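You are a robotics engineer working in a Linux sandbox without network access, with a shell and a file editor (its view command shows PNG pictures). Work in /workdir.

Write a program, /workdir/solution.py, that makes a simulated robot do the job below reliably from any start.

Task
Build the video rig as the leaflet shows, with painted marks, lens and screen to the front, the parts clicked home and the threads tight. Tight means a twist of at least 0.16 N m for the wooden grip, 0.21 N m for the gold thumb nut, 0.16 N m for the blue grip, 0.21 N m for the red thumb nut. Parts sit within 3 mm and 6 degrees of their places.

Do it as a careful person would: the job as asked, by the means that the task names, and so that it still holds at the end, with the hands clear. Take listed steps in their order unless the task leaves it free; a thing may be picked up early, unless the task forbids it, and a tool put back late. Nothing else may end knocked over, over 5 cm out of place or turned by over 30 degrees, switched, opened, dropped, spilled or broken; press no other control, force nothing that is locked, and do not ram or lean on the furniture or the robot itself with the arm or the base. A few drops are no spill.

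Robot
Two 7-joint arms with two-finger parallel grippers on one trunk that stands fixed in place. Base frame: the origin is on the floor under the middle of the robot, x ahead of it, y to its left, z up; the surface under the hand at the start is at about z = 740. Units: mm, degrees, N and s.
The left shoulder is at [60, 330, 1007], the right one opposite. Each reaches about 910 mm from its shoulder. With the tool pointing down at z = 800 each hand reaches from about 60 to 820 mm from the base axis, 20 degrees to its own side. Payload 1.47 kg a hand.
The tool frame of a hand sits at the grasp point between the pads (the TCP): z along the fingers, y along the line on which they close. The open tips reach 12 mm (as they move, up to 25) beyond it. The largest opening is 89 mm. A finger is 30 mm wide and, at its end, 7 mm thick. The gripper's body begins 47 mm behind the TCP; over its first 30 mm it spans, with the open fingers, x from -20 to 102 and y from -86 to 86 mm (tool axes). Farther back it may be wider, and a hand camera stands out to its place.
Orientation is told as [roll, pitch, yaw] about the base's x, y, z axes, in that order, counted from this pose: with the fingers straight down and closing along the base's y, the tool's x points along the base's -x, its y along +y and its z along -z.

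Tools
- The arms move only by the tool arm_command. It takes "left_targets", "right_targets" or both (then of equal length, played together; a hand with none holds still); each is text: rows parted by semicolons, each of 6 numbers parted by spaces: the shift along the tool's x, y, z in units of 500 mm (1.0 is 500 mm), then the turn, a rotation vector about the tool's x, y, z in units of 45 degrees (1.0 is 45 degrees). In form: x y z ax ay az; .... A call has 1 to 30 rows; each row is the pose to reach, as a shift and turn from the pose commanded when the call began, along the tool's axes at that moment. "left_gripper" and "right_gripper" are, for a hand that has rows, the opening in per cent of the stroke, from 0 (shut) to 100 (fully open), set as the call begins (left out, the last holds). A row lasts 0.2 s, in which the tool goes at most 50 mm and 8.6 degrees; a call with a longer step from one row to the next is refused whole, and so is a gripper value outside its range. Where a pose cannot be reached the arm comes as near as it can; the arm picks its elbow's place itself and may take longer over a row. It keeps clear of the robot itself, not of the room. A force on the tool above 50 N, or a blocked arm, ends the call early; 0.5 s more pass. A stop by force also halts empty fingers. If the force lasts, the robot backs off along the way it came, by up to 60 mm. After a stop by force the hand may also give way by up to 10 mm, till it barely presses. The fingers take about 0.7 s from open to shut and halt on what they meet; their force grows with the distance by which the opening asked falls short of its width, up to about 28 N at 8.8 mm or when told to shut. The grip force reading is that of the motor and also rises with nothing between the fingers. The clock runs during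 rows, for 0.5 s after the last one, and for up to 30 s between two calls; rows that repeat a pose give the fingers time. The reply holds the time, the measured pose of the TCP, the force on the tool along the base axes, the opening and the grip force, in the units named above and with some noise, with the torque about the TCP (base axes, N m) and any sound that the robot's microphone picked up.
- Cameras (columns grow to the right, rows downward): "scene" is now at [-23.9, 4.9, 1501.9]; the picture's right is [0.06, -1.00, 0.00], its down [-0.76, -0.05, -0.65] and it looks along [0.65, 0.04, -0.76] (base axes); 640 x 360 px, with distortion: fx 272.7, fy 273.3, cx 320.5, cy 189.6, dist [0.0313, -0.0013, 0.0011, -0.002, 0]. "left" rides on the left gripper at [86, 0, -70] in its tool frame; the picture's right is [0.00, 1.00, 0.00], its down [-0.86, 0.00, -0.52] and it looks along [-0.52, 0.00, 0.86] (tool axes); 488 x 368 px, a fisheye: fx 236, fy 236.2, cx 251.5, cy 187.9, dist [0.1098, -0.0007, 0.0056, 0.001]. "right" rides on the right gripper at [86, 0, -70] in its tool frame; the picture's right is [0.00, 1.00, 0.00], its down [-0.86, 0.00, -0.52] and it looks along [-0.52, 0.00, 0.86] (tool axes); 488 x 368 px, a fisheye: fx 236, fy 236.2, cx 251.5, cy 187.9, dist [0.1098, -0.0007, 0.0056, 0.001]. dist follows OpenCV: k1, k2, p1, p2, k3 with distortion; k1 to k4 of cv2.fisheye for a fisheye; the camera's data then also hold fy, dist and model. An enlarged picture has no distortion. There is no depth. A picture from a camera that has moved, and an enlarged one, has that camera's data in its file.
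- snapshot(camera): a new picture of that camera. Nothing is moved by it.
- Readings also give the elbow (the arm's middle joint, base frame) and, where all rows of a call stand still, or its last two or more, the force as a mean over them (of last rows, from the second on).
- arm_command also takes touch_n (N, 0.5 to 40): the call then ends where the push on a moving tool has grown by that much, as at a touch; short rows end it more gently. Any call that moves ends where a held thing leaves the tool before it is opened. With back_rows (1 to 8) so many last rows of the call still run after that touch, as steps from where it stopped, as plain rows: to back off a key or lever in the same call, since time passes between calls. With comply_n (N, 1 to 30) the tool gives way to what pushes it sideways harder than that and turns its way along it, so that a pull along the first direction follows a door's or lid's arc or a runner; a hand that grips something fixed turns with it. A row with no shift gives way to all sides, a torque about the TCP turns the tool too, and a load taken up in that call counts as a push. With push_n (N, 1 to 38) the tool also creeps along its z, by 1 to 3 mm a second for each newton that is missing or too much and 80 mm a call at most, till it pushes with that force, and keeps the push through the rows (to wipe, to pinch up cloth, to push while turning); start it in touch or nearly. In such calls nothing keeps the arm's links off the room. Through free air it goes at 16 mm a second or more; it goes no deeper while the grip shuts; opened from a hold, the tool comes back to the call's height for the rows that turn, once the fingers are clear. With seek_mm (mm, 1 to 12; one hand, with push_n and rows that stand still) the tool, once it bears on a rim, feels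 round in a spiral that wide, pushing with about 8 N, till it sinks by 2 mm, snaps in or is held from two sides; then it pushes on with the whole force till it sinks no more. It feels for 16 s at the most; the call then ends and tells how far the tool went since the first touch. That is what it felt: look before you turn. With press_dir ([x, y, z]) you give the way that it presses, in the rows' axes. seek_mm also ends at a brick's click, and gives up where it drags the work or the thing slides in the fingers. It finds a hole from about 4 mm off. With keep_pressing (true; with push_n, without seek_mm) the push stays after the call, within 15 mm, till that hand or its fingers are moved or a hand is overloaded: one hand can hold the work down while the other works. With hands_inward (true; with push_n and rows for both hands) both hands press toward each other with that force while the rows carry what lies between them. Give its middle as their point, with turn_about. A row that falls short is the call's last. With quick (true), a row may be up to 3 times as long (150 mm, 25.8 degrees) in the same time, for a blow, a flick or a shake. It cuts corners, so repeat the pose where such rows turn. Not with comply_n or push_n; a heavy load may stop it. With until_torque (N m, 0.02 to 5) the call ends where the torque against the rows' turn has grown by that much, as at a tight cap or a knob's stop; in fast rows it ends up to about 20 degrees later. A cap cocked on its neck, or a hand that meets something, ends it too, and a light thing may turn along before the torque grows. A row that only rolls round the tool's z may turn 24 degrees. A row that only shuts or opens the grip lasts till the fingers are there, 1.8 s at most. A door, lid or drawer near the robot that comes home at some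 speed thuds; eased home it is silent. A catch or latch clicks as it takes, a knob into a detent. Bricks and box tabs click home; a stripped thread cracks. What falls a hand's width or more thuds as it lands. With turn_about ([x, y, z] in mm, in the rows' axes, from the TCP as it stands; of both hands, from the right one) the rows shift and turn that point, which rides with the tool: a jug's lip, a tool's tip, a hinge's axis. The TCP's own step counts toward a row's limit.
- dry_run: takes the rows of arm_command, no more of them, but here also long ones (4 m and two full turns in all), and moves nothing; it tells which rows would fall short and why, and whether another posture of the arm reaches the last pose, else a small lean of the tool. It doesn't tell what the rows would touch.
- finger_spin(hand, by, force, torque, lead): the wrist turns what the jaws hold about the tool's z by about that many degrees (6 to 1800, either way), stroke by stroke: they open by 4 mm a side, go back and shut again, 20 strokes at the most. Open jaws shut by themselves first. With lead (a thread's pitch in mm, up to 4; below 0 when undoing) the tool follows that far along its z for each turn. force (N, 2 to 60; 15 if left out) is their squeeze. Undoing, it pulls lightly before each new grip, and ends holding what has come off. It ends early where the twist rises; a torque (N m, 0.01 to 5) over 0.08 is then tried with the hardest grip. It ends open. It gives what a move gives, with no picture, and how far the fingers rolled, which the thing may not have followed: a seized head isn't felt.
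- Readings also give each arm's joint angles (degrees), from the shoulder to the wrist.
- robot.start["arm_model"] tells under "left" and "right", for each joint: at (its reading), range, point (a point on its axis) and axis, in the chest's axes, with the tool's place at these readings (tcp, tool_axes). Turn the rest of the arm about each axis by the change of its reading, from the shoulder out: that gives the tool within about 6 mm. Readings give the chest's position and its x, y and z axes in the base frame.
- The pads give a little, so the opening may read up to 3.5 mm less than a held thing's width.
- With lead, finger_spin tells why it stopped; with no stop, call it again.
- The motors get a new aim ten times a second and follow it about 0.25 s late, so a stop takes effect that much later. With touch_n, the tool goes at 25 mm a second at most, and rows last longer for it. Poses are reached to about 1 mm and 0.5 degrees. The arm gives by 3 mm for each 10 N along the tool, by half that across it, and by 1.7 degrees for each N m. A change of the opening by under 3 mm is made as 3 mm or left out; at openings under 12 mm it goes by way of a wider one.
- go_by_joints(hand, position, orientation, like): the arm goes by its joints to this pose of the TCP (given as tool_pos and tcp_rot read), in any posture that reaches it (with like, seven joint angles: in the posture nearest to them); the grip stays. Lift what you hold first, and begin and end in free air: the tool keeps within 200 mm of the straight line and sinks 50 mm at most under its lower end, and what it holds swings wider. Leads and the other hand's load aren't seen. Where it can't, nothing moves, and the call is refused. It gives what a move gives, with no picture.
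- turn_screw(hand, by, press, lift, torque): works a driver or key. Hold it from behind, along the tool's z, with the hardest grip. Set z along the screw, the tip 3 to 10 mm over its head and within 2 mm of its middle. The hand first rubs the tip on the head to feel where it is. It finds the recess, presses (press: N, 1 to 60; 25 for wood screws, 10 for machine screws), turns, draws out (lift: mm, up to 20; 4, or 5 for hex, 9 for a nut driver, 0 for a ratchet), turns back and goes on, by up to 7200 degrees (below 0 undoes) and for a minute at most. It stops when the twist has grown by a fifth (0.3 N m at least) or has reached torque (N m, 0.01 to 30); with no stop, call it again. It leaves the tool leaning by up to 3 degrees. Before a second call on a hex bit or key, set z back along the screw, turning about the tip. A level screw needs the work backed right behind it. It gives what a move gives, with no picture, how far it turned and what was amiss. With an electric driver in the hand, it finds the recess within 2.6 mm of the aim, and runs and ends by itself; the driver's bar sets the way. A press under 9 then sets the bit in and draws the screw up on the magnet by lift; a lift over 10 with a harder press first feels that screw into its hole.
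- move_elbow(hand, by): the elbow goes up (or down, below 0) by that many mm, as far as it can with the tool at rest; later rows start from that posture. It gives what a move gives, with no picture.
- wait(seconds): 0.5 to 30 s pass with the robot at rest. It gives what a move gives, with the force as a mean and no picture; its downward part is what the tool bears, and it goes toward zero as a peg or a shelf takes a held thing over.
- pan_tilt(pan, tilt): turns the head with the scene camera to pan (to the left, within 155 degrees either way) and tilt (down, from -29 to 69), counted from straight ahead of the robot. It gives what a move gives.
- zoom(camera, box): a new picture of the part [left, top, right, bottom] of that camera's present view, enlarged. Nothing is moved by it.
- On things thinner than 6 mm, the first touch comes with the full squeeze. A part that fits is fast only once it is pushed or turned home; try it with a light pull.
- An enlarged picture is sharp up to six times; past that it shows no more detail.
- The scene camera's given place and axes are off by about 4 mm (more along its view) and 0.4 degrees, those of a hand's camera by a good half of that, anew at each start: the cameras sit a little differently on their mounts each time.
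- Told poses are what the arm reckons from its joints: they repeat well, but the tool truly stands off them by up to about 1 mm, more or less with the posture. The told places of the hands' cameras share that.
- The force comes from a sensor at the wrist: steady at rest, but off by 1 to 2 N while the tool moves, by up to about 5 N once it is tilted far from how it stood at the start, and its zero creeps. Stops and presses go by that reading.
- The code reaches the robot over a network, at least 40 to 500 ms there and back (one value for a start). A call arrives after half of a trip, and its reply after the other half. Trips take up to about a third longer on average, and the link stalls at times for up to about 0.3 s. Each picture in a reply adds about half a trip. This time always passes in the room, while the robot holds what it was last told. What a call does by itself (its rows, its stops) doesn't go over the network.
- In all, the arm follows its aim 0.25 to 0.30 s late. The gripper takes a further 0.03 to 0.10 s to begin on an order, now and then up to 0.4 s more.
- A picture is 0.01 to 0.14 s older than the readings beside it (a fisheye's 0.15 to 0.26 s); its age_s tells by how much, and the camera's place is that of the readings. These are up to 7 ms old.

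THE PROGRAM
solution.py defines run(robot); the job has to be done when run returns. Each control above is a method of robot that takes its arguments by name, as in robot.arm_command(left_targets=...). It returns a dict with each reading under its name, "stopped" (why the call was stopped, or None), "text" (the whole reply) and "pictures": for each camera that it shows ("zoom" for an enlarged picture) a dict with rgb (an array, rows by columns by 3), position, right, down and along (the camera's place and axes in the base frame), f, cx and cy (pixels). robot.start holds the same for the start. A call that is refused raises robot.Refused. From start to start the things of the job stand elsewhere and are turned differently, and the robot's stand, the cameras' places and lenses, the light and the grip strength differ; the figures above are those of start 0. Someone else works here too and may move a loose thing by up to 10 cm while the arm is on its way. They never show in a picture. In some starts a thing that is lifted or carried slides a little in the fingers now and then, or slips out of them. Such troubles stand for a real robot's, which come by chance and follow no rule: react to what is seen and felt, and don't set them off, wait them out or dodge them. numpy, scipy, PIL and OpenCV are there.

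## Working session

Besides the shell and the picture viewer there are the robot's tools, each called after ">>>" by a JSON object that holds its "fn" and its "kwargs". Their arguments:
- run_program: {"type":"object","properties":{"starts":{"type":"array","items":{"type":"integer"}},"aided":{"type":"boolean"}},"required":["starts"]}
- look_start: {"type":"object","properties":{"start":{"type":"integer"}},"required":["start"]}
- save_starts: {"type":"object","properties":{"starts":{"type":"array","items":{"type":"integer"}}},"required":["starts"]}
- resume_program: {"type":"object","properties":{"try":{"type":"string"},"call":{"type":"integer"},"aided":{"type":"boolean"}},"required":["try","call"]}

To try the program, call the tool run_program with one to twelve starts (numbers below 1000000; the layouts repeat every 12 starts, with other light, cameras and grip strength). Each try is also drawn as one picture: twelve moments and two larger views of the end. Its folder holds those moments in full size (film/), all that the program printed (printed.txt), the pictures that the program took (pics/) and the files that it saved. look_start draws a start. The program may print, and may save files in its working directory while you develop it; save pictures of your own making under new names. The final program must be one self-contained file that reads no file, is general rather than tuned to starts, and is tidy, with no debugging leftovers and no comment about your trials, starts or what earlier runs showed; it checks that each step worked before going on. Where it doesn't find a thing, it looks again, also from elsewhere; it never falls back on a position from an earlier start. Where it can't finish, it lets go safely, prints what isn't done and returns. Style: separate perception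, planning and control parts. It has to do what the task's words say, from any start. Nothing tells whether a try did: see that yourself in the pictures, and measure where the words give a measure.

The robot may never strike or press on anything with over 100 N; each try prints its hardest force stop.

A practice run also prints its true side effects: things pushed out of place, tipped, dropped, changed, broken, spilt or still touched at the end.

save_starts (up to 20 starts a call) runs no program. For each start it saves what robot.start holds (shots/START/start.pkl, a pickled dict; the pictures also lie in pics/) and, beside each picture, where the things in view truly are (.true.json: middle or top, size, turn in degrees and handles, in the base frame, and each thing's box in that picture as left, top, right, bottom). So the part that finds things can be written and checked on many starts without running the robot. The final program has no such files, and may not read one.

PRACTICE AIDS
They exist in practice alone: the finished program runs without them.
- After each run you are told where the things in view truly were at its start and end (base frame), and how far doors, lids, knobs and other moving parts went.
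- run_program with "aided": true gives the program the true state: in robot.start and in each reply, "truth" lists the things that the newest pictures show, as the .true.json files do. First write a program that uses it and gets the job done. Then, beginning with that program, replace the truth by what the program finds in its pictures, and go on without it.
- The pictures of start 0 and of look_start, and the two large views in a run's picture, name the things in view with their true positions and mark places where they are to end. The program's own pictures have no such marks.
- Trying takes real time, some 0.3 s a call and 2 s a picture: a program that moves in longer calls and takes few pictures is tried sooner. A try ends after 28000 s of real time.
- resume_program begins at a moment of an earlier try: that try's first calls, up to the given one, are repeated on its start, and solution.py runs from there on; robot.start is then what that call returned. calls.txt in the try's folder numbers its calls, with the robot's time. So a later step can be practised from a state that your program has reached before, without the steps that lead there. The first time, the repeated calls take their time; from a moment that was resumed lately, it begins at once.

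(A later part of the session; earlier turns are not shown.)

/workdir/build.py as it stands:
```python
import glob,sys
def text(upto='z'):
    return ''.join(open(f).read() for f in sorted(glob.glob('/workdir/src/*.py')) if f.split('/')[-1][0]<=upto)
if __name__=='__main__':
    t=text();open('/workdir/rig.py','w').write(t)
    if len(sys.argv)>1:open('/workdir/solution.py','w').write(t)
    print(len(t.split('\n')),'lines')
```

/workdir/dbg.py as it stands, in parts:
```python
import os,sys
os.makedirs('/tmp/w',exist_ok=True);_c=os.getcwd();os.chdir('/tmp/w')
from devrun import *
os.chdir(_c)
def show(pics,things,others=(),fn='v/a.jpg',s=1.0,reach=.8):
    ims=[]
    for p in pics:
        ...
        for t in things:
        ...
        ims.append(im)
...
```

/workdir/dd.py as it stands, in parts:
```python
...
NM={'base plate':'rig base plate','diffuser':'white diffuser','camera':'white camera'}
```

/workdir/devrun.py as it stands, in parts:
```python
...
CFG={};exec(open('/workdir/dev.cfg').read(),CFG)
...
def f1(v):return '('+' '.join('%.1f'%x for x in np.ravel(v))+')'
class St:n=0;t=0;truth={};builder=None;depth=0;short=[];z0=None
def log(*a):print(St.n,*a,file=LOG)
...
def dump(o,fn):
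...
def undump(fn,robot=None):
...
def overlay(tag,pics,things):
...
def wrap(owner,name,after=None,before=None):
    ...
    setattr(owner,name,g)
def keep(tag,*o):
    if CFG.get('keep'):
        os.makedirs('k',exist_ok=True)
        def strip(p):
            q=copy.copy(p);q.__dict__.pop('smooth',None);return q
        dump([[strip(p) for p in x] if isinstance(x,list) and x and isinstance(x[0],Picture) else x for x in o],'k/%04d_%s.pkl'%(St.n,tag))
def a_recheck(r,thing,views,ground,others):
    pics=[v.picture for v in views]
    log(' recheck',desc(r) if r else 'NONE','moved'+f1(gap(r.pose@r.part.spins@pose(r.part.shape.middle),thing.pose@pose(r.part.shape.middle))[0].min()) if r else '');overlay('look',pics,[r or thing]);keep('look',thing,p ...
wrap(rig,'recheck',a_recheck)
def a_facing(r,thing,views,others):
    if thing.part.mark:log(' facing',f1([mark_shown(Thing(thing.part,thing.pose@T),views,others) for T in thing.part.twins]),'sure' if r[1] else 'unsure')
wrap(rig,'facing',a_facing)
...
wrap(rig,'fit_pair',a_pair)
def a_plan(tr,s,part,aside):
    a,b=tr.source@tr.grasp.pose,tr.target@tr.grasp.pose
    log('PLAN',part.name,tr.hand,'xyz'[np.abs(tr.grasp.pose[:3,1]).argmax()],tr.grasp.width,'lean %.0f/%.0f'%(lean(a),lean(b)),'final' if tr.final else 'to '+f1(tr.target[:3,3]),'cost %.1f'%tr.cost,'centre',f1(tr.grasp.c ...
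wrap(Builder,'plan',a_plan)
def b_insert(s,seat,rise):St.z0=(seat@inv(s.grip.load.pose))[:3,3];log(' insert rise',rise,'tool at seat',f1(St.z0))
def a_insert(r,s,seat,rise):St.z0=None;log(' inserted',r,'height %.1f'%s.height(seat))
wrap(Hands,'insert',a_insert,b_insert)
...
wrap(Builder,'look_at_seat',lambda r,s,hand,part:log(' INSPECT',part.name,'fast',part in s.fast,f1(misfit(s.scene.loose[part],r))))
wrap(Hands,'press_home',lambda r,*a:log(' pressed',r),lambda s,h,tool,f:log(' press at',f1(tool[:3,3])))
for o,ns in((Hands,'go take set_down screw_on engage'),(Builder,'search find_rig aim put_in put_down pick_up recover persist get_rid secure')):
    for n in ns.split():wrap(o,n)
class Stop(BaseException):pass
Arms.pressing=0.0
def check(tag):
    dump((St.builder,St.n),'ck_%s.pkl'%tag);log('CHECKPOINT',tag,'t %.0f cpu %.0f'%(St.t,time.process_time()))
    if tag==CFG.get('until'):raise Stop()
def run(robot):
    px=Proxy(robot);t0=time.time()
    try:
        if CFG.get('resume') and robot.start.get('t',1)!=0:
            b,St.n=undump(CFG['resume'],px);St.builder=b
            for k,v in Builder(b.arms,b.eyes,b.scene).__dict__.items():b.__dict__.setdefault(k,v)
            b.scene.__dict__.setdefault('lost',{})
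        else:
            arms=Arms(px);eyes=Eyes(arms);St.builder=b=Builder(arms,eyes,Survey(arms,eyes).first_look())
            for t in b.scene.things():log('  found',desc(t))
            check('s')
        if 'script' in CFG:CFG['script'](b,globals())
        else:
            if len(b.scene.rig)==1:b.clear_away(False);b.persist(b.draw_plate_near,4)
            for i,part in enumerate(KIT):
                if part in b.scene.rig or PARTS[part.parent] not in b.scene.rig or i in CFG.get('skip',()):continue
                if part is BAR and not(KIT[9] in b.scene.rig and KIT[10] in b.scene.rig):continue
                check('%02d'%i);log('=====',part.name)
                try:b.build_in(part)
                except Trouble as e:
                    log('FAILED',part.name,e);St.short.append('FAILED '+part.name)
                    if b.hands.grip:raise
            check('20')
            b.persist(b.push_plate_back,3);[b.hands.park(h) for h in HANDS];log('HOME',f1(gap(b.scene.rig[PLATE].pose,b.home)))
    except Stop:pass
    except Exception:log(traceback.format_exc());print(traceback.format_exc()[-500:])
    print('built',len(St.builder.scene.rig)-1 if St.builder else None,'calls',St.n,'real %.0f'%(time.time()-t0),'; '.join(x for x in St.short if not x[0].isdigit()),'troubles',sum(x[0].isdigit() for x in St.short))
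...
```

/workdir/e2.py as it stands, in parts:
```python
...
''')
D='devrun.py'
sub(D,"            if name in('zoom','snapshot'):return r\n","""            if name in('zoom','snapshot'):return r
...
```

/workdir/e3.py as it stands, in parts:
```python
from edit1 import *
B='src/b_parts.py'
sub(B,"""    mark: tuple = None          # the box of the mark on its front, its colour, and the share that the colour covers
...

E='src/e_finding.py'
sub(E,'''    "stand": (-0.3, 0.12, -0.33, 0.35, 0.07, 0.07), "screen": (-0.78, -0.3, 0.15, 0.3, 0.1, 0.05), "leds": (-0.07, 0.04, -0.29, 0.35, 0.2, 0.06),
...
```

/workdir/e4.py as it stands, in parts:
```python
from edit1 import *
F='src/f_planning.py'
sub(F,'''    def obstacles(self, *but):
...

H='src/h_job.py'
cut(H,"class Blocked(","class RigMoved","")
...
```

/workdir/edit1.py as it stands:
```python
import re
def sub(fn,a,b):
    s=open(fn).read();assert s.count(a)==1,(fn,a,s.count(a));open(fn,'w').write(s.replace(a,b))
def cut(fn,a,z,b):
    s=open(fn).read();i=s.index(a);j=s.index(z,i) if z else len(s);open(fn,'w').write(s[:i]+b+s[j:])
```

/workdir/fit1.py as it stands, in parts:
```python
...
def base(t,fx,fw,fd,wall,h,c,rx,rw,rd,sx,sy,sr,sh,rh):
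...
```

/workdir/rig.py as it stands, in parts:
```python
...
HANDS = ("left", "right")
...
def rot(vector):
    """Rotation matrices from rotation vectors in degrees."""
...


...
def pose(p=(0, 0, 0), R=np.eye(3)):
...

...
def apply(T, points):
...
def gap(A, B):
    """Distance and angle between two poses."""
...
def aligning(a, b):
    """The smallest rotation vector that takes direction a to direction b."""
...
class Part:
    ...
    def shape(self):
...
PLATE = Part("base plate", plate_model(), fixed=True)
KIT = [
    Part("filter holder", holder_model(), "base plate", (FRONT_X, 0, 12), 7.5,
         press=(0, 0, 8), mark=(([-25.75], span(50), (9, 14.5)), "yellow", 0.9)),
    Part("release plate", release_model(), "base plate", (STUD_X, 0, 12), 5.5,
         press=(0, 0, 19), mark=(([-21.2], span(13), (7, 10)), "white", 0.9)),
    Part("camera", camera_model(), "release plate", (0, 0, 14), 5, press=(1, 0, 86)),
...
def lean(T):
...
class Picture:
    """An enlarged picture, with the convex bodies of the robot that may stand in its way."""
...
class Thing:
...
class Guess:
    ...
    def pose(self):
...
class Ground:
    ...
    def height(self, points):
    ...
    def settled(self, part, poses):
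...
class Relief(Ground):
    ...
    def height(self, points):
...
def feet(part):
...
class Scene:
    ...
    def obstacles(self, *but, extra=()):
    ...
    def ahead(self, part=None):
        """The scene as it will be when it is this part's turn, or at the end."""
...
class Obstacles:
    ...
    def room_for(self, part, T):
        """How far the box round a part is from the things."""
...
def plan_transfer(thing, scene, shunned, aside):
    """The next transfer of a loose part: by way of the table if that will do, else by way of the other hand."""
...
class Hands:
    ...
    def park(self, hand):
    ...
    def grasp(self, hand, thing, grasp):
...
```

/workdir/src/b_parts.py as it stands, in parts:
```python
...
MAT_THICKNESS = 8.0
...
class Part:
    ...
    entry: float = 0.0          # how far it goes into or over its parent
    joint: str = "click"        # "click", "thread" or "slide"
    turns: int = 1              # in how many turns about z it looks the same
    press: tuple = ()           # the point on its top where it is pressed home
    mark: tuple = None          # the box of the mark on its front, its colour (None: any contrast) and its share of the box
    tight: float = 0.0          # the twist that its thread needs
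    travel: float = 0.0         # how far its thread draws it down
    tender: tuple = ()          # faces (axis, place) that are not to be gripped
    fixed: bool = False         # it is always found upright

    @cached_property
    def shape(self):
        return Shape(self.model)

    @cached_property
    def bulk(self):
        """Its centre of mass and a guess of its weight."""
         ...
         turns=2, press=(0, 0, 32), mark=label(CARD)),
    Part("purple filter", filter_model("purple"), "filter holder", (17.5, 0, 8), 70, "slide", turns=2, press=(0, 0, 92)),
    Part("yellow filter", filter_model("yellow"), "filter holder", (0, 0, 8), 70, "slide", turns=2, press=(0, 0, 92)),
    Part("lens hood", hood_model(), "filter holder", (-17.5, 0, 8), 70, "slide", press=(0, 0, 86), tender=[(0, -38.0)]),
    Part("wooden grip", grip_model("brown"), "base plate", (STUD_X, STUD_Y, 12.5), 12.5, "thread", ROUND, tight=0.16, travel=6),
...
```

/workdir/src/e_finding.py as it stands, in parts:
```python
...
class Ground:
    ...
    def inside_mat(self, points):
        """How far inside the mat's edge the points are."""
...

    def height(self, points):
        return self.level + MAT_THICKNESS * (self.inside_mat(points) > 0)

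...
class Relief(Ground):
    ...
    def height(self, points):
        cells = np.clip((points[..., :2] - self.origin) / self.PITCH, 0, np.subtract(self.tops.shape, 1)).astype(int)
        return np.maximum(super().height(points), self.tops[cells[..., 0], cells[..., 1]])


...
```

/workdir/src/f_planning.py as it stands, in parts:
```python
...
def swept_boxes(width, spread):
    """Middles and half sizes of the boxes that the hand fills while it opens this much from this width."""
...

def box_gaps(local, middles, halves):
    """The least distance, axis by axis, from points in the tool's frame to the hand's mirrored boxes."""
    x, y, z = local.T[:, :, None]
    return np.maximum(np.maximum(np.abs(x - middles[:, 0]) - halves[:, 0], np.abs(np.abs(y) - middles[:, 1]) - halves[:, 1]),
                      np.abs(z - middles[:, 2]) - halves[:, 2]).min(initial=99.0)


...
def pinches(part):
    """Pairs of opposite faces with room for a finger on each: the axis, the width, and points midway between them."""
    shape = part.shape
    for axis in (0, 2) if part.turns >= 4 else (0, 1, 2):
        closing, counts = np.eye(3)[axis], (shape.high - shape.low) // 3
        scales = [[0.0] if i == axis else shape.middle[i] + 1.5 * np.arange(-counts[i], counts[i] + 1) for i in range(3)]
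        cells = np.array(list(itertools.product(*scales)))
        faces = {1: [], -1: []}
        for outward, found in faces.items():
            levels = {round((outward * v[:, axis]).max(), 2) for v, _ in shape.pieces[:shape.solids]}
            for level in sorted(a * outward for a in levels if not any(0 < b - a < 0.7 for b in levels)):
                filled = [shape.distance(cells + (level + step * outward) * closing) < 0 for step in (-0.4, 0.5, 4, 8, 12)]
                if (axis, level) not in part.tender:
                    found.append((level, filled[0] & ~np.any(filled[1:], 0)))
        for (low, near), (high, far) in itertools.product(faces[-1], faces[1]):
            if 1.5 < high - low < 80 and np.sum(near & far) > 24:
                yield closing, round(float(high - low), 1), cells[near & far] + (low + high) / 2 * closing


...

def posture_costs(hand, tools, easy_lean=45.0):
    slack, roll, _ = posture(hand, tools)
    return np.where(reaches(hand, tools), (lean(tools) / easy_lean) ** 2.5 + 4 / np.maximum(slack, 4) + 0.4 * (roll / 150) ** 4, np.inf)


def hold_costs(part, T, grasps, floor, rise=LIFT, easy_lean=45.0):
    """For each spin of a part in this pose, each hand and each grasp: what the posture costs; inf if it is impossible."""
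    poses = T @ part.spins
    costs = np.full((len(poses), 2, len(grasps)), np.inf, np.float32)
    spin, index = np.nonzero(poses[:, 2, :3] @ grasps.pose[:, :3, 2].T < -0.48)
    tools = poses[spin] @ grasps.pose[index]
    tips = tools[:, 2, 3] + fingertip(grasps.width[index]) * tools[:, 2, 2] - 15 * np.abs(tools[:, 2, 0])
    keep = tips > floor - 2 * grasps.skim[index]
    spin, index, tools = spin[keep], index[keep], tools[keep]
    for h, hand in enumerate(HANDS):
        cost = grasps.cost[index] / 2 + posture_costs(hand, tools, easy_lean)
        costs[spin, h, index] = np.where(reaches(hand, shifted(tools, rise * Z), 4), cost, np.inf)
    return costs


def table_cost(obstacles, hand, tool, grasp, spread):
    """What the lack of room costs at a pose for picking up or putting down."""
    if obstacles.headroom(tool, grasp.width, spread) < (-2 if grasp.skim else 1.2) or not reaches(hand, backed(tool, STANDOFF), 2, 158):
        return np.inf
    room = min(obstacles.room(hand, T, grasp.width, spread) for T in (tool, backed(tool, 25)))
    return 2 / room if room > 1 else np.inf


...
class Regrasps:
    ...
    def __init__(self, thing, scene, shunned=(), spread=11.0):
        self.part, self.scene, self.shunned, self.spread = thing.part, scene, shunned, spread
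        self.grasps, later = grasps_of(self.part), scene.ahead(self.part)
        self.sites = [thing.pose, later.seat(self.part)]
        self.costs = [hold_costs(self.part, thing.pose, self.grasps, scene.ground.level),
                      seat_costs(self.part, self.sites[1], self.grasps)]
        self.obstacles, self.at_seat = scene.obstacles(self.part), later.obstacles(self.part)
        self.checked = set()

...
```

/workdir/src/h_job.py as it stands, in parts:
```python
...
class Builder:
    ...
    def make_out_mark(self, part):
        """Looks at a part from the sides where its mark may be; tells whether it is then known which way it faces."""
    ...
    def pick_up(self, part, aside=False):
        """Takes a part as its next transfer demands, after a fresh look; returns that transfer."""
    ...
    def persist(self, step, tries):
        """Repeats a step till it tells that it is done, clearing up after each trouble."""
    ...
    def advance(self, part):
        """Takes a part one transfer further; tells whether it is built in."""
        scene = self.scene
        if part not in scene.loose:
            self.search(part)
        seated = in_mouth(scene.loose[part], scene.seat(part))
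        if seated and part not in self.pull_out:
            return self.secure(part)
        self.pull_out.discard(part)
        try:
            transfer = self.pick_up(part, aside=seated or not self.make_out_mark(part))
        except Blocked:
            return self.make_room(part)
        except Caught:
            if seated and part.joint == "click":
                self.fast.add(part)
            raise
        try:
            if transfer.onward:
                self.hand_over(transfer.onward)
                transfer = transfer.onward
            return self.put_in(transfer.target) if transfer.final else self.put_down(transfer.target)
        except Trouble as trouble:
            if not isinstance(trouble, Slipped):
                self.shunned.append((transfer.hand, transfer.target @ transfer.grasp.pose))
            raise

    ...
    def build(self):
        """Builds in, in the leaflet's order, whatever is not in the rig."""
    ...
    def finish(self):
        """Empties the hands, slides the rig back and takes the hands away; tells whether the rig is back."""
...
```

```bash
cd /workdir && python3 - <<'E'
from edit1 import *
H='src/h_job.py'
sub(H,'''        self.pull_out.discard(part)
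        try:
            transfer = self.pick_up(part, aside=seated or not self.make_out_mark(part))
''','''        self.pull_out.discard(part)
        try:
            transfer = self.pick_up(part, aside=not self.make_out_mark(part))
''')
D='devrun.py'
sub(D,"""def keep(tag,*o):
    if CFG.get('keep'):
        os.makedirs('k',exist_ok=True)
        def strip(p):
            q=copy.copy(p);q.__dict__.pop('smooth',None);return q
        dump([[strip(p) for p in x] if isinstance(x,list) and x and isinstance(x[0],Picture) else x for x in o],'k/%04d_%s.pkl'%(St.n,tag))
""","""def _gs(s):return {k:v for k,v in s.__dict__.items() if k!='smooth'}
Picture.__getstate__=_gs
def bare(x):return [bare(y) for y in x] if isinstance(x,list) else Thing(x.part,x.pose) if isinstance(x,Thing) else x
def keep(tag,*o):
    if CFG.get('keep'):
        os.makedirs('k',exist_ok=True)
        dump(bare(list(o))+[St.truth.get(dd.NM.get(o[0].part.name,o[0].part.name))],'k/%04d_%s.pkl'%(St.n,tag))
""")
sub(D,"""def a_recheck(r,thing,views,ground,others):
    pics=[v.picture for v in views]
""","""def a_recheck(r,thing,views,earlier,ground,others):
    pics=[v.picture for v in views]
""")
sub(D,"if r else '');overlay('look',pics,[r or thing]);keep('look',thing,pics,ground,others)","+' v%d/%d'%(len(r.pictures),len(earlier)) if r else '');overlay('look',pics,[r or thing]);keep('look',thing,pics,ground,others,[v.picture for v in earlier])")
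sub(D,"'sure' if r[1] else 'unsure')","r[1])")
sub(D,"def a_plan(tr,s,part,aside):\n","def a_plan(tr,thing,scene,shunned,aside):\n    part=thing.part\n")
sub(D,"'final' if tr.final else 'to '","'final' if tr.final else 'HANDOVER' if tr.onward else 'aside '*aside+'to '")
sub(D,"wrap(Builder,'plan',a_plan)","wrap(rig,'plan_transfer',a_plan)")
sub(D,"def b_insert(s,seat,rise):","def b_insert(s,seat,rise,offs):")
sub(D,"def a_insert(r,s,seat,rise):St.z0=None;log(' inserted',r,","def a_insert(r,s,seat,rise,offs):St.z0=None;log(' inserted',r,'clicks',s.arms.clicks,")
sub(D,"log(' pressed',r)","log(' pressed %.1f'%r,'clicks',a[0].arms.clicks)")
sub(D,"'go take set_down screw_on engage'","'go take set_down screw_on engage take_over'")
sub(D,"get_rid secure')","get_rid secure hand_over audit')")
sub(D,"""            check('20')
            b.persist(b.push_plate_back,3);[b.hands.park(h) for h in HANDS];log('HOME',f1(gap(b.scene.rig[PLATE].pose,b.home)))
""","""            check('20')
            if len(b.scene.rig)>20:log('===== audit');b.build()
            log('HOME',b.finish(),f1(gap(b.scene.rig[PLATE].pose,b.home)))
""")
sub(D,"class Stop(BaseException):pass","wrap(rig,'colour_areas',lambda r,t,v,o:sys._getframe(2).f_code.co_name=='audit' and log(' audit',t.part.name,f1(r)))\nclass Stop(BaseException):pass")
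sub(D,"    dump((St.builder,St.n),'ck_%s.pkl'%tag)","    if tag in CFG.get('cks',('s','00','03','05','06','09','11','14','16','17','20')):dump((St.builder,St.n),'ck_%s.pkl'%tag)\n    0")
E
python3 build.py; cat > p3.py <<'E'
from dbg import *
b,_=undump(sys.argv[1]);base=b.scene
def d(tr):
    a,b=tr.source@tr.grasp.pose,tr.target@tr.grasp.pose
    return '%s%s%.0f%s %.0f/%.0f'%(tr.hand[0],'xyz'[np.abs(tr.grasp.pose[:3,1]).argmax()],tr.grasp.width,'s'*int(tr.grasp.skim),lean(a),lean(b))
rng=np.random.default_rng(int(sys.argv[2]))
for i in map(int,sys.argv[3:]):
    part=KIT[i];out=[]
    for down,top in part.faces:
        sc=base.ahead(part);t0=time.time()
        for _ in range(50):
            R=rot(rng.uniform(0,360)*Z)@rot(aligning(down,-Z));T=sc.ground.settled(part,pose(np.array([rng.uniform(340,700),rng.uniform(-400,400),0])-R@part.shape.middle,R))
            if sc.obstacles(part).room_for(part,T)>15 and np.ptp(sc.ground.height(apply(T,feet(part))))<1:break
        sc.loose[part]=Thing(part,T);o=[]
        for k in range(4):
            try:tr=rig.plan_transfer.__closure__ and plan_transfer(sc.loose[part],sc,[],False)
            except Blocked:o.append('NONE@'+f1(T[:2,3]));break
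            o.append(d(tr)+(' (%.0f)'%tr.cost if k==0 else ''))
            if tr.onward:o.append('H '+d(tr.onward))
            if tr.final or tr.onward:break
            sc.loose[part]=Thing(part,tr.target)
        out.append('%s %s%s'%(''.join('%+d'%round(x) for x in down),'>'.join(o),' %.0fs'%(time.time()-t0) if time.time()-t0>8 else ''))
    print(part.name[:8],' | '.join(out),flush=True)
E
(python3 p3.py runs/021_start12/ck_00.pkl 0 5 6 17 8 16 > /tmp/a.txt 2>&1 &) ; python3 p3.py runs/021_start12/ck_00.pkl 0 0 1 2 4 9 12 14 15 19 11 2>&1 | tail -12; sleep 5; cat /tmp/a.txt
```

```text
3045 lines
filter h -1+0+0 ry10 30/60 (7)>ly76 0/0 | +1+0+0 ry10 60/30 (6) | +0+0-1 ry76 0/0 (1) | +0-1+0 lx52 60/30 (6) | +0+1+0 lx52 60/30 (6) | +0+0+1 ly10 45/45 (10)>ly76 60/30
release  +0+0-1 ly56 0/0 (2) | +0+0+1 ly56 45/45 (16)>ly56 60/30>ly56 0/0 12s | -1+0+0 ry56 15/15 (13)>ly56 60/30>ly56 0/0 | +1+0+0 lz14 15/15 (13)>ly56 60/30>lx42 0/0 | +0-1+0 rx42 60/30 (10)>lx42 0/0 | +0+1+0 lx42 60/30 (10)>ly56 0/0
camera +1+0+0 lz50 45/45 (16)>rx40 30/60>rx40 0/0 | -1+0+0 rz65 30/20 (16)>rx40 49/60>rx40 0/0 | +0+0-1 rx40 0/0 (3) | -1-1+0 lz65 38/15 (21)>rz65 30/20>rx40 49/60>rx40 0/0 | -1+1+0 lz65 25/15 (15)>rx40 30/60>rx40 0/0 | +0-1+0 lz65 15/22 (22)>rz65 53/50>rx40 49/60>rx40 0/0 | +0+1+0 rx40 30/60 (10)>rx40 0/0 | +0+0+1 lx40 51/45 (17)>rx40 30/60>rx40 0/0 | +0+0+1 lx40 53/60 (18)>rx40 30/60>rx40 0/0 | +0+0+1 rz65 59/20 (17)>rx40 49/60>rx40 0/0 | +0+0+1 rx40 52/45 (17)>rx40 30/60>rx40 0/0 | +0+1+0 lx40 33/60 (10)>lx40 0/0
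bubble l +0+0+1 lx21 60/30 (13)>lx21 60/30 | -1+0+0 lx21 60/30 (6) | +0+0-1 lx21 0/0 (1)
wooden g +0+0-1 lx30 0/0 (2) | +1-1+0 rx30 31/60 (8)>lx30 0/0
gold thu +0+0+1 rx29 0/0 (21)>lx29 45/56>rz15 7/8>rz15 8/8 53s | +0+0-1 lx29 0/0 (2) | -1-1+0 lz15 8/8 (13)>rz15 8/8>lz15 7/7>lz15 8/7 62s
mic moun +0+0+1 rx14 60/52 (11)>H lx58 53/15 | +0+1+0 lx58 50/15 (3) | +0-1+0 lx58 50/15 (3) | -1+0-1 ly30 55/15 (4) | +1+0-1 ry30 20/20 (5)>ly30 25/15 | +0+0-1 ly30 30/30 (5)>lx58 0/0 | +0-1+0 lz10 0/25 (6)>lx58 50/15 | +0+1+0 lz10 0/25 (6)>lx58 50/15
LED ligh +1+0+0 ry75 60/30 (5) | -1+0+0 ly75 45/53 (7)>rx34 16/15 | +0+0+1 ly75 60/30 (10)>ry75 60/30 | +0-1+0 rx42 30/29 (5)>lx34 16/15 | +0+1+0 rz49 15/60 (7)>rx34 16/15 | +0+1-1 rx34 16/15 (1) | +0-1-1 lx34 16/15 (1) | +0+0-1 ly75 0/0 (1)
micropho +0+0-1 ly21 0/0 (1) | +0-1+0 rz21 6/45 (9)>H ly21 45/0 | +0+1+0 rz21 6/45 (9)>H ly21 45/0 | +0+0+1 ly21 35/52 (13)>H ry21 52/45 | +0+0+1 ry21 47/53 (12)>H ly21 52/30 | +1+0+0 ry21 60/30 (6) | -1+0+0 ly21 45/45 (7)>ly21 0/0 | +0+0+1 ry21 57/52 (12)>H ly21 52/15 | +0+0+1 ry21 28/52 (13)>H ly21 52/45 | +0-1+0 rz25 12/45 (9)>H ly21 45/0 | +0+1+0 rz25 16/45 (9)>H ly21 45/0 | +0+1+1 rz25 57/45 (12)>H ly21 45/0 | +0-1+1 rx49 53/45 (11)>H ly21 45/0
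top bar +0+0-1 lx28 0/0 (1) | +0+0+1 lx28 60/52 (12)>H rx28 53/15 | -1+0+0 rz22 15/15 (13)>ry22 60/30>lx28 0/0 | +1+0+0 rz22 15/15 (13)>ry22 60/30>lx28 0/0
memory c -1+0+0 ry24s 0/45 (11)>H lx2 45/0 | +0-1+0 rx2 60/30 (8) | +0+0+1 lx2 60/52 (12)>H rx2 52/15 | +0+0-1 rx2 0/0 (2)
purple f -1+0+0 ry64s 0/45 (9)>H lx5 45/0 | +0-1+0 lx5 15/38 (8)>H rx5 38/0 | +0+0-1 rx5 0/0 (1) | +0+0+1 rx5 60/52 (11)>H lx5 53/15
diffuser -1+0+0 ry65s 0/45 (10)>H lx4 45/0 | +0+0-1 lx4 0/0 (1) | +0-1+0 lx4 60/30 (6) | +0-1+1 lx4 37/52 (10)>H ry24 52/15 | +0+0+1 lx4 60/52 (14)>H rx4 52/15
lens hoo -1+0+0 ly64 45/39 (9)>lx5 6/0 | +1+0+0 NONE@(463.1 197.1) | +0-1+0 lx5 60/30 (7) | +0+1+0 lx5 6/6 (11)>lx5 60/30 | +0+0-1 rx5 6/0 (4) | +0+0+1 rx5 47/45 (13)>lx5 60/30 | +0+1+1 rx5 29/31 (12)>lx5 60/30 | +0-1+1 lx5 15/45 (12)>lx5 60/30
monitor -1+0+0 lz56 45/45 (11)>rx16 60/30 | +1+0+0 rz75 30/60 (12)>rx16 60/30 | +0+0+1 rx16 45/45 (10)>rx16 60/30 | +0-1+0 rx16 0/0 (8)>rx16 60/30 | +0+1+0 lx16 15/15 (8)>rx16 60/30 | +0+0-1 lx16 33/30 (9)>rx16 60/30 | +0+0-1 rx16 12/15 (2) | +0+0-1 rx16 0/0 (1)
```

```bash
cd /workdir && python3 - <<'E'
from edit1 import *
F='src/f_planning.py'
cut(F,"    spin, index = np.nonzero(poses[:, 2, :3] @ grasps.pose","    for h, hand in enumerate(HANDS):\n        cost = grasps.cost",'''    ups = poses[:, 2] @ grasps.pose.transpose(2, 1, 0)
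    usable = ups[2] < -0.48
    for width in np.unique(grasps.width):
        own = grasps.width == width
        usable[:, own] &= lowest(np.moveaxis(ups[..., own], 0, -1), width, 6.0) > floor + least_headroom(grasps[own])
    spin, index = np.nonzero(usable)
    tools = poses[spin] @ grasps.pose[index]
''')
sub(F,'''def box_gaps(''','''def lowest(ups, width, spread):
    """The height of the hand's lowest point, from the third rows of tool poses."""
    middles, halves = swept_boxes(width, spread)
    up = np.stack([ups[..., 0], -np.abs(ups[..., 1]), ups[..., 2]], -1)
    return ups[..., 3] + (up @ middles.T - np.abs(up) @ halves.T).min(-1)


def box_gaps(''')
sub(F,"< (-2 if grasp.skim else 1.2) or","< least_headroom(grasp) or")
sub(F,"def posture_costs(",'''def least_headroom(grasps):
    return np.where(grasps.skim, -2.0, 1.2)


def posture_costs(''')
sub(F,"hold_costs(self.part, thing.pose, self.grasps, scene.ground.level),","hold_costs(self.part, thing.pose, self.grasps, scene.ground.height(thing.middle, 30)),")
sub('src/e_finding.py','''    def height(self, points):
        return self.level + MAT_THICKNESS * (self.inside_mat(points) > 0)''','''    def height(self, points, radius=0.0):
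        """The least height within this radius of each point."""
        return self.level + MAT_THICKNESS * (self.inside_mat(points) > radius)''')
sub('src/e_finding.py','''    def height(self, points):
        cells =''','''    def height(self, points, radius=0.0):
        cells =''')
sub('src/e_finding.py',"super().height(points)","super().height(points, radius)")
sub(F,"for step in (-0.4, 0.5, 4, 8, 12)]","for step in (-part.give, 0.5, 4, 8, 12)]")
B='src/b_parts.py'
sub(B,"    fixed: bool = False ","    give: float = 0.4           # the pads bear on what lies this near to a face\n    fixed: bool = False ")
sub(B,'70, "slide", press=(0, 0, 86), tender=[(0, -38.0)]),','70, "slide",\n         press=(0, 0, 86), tender=[(0, -38.0)], give=1.3),')
E
python3 build.py; (python3 p3.py runs/021_start12/ck_00.pkl 1 8 5 3 18 1 > /tmp/a.txt 2>&1 &) ; python3 p3.py runs/021_start12/ck_00.pkl 0 12 13 9 2>&1 | tail -12; sleep 5; cat /tmp/a.txt
```

```text
3061 lines
  File "/workdir/rig.py", line 1986, in plan_transfer
    transfer = kind(thing, scene, shunned, spread).first_transfer(aside)
  File "/workdir/rig.py", line 1909, in first_transfer
    best = None if aside else self.search(0)
                              ~~~~~~~~~~~^^^
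  File "/workdir/rig.py", line 1901, in search
    return self.transfer(*holds[:2], total)
           ~~~~~~~~~~~~~^^^^^^^^^^^^^^^^^^^
  File "/workdir/rig.py", line 1978, in transfer
    transfer.final, transfer.onward = False, self.meetings[first[2:]]
                                             ~~~~~~~~~~~~~^^^^^^^^^^^
KeyError: (np.int64(1), np.int64(828))
```

```bash
cd /workdir; ls; wc -l src/*; cat /tmp/a.txt; ps aux | grep python | head
```

```text
__pycache__
all4.sh
build.py
data1.py
dbg.py
dcal.py
dd.py
dev.cfg
dev0.py
devrun.py
dkin.py
dmodel.py
e2.py
e3.py
e4.py
edit1.py
fit1.py
fit2.py
fits.txt
kin0.py
kv.py
lev.py
lg.sh
log.txt
m1.py
m2.py
mosaic.py
p1.py
p2.py
p3.py
pics
rectg.py
rig.py
runs
s2.pkl
s5.pkl
sheet.py
shots
solution.py
src
start0
stub.py
t1.py
t2.py
t3.py
t4.py
t5.py
t6.py
t7.py
t8.py
tile.py
tl.py
v
   270 src/a_common.py
   261 src/b_parts.py
    66 src/c_robot.py
   196 src/d_perception.py
   523 src/e_finding.py
   124 src/e_tracking.py
   614 src/f_planning.py
   402 src/g_control.py
   604 src/h_job.py
  3060 total
lens hoo -1+0+0 ry64 45/39 (7)>ry72 6/0 8s | +1+0+0 ly72 60/30 (6) | +0-1+0 rx5 31/60 (9)>ly72 6/0 | +0+1+0 rx5 60/30 (7) | +0+0-1 ly72 6/0 (2) | +0+0+1 ly72 45/60 (13)>ry72 60/30 | +0+1+1 lx5 29/31 (12)>lx5 60/30 | +0-1+1 rx5 15/45 (12)>lx5 60/30
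memory c -1+0+0 NONE@(483.2 -133.0) | +0-1+0 rx2 45/45 (8) | +0+0+1 lx2 60/52 (12)>H rx2 52/15 | +0+0-1 lx2 0/0 (2)
orange b -1+0+0 ly30 45/45 (9)>lx15 0/0 9s | +0-1+0 lx15 0/0 (9)>rx15 60/30 11s | +0+0+1 rx15 45/45 (12)>lx15 60/30 8s | +0+0-1 lx15 0/0 (1)
agent     6075  0.0  0.0   4320  2688 ?        S    04:07   0:00 grep python
```

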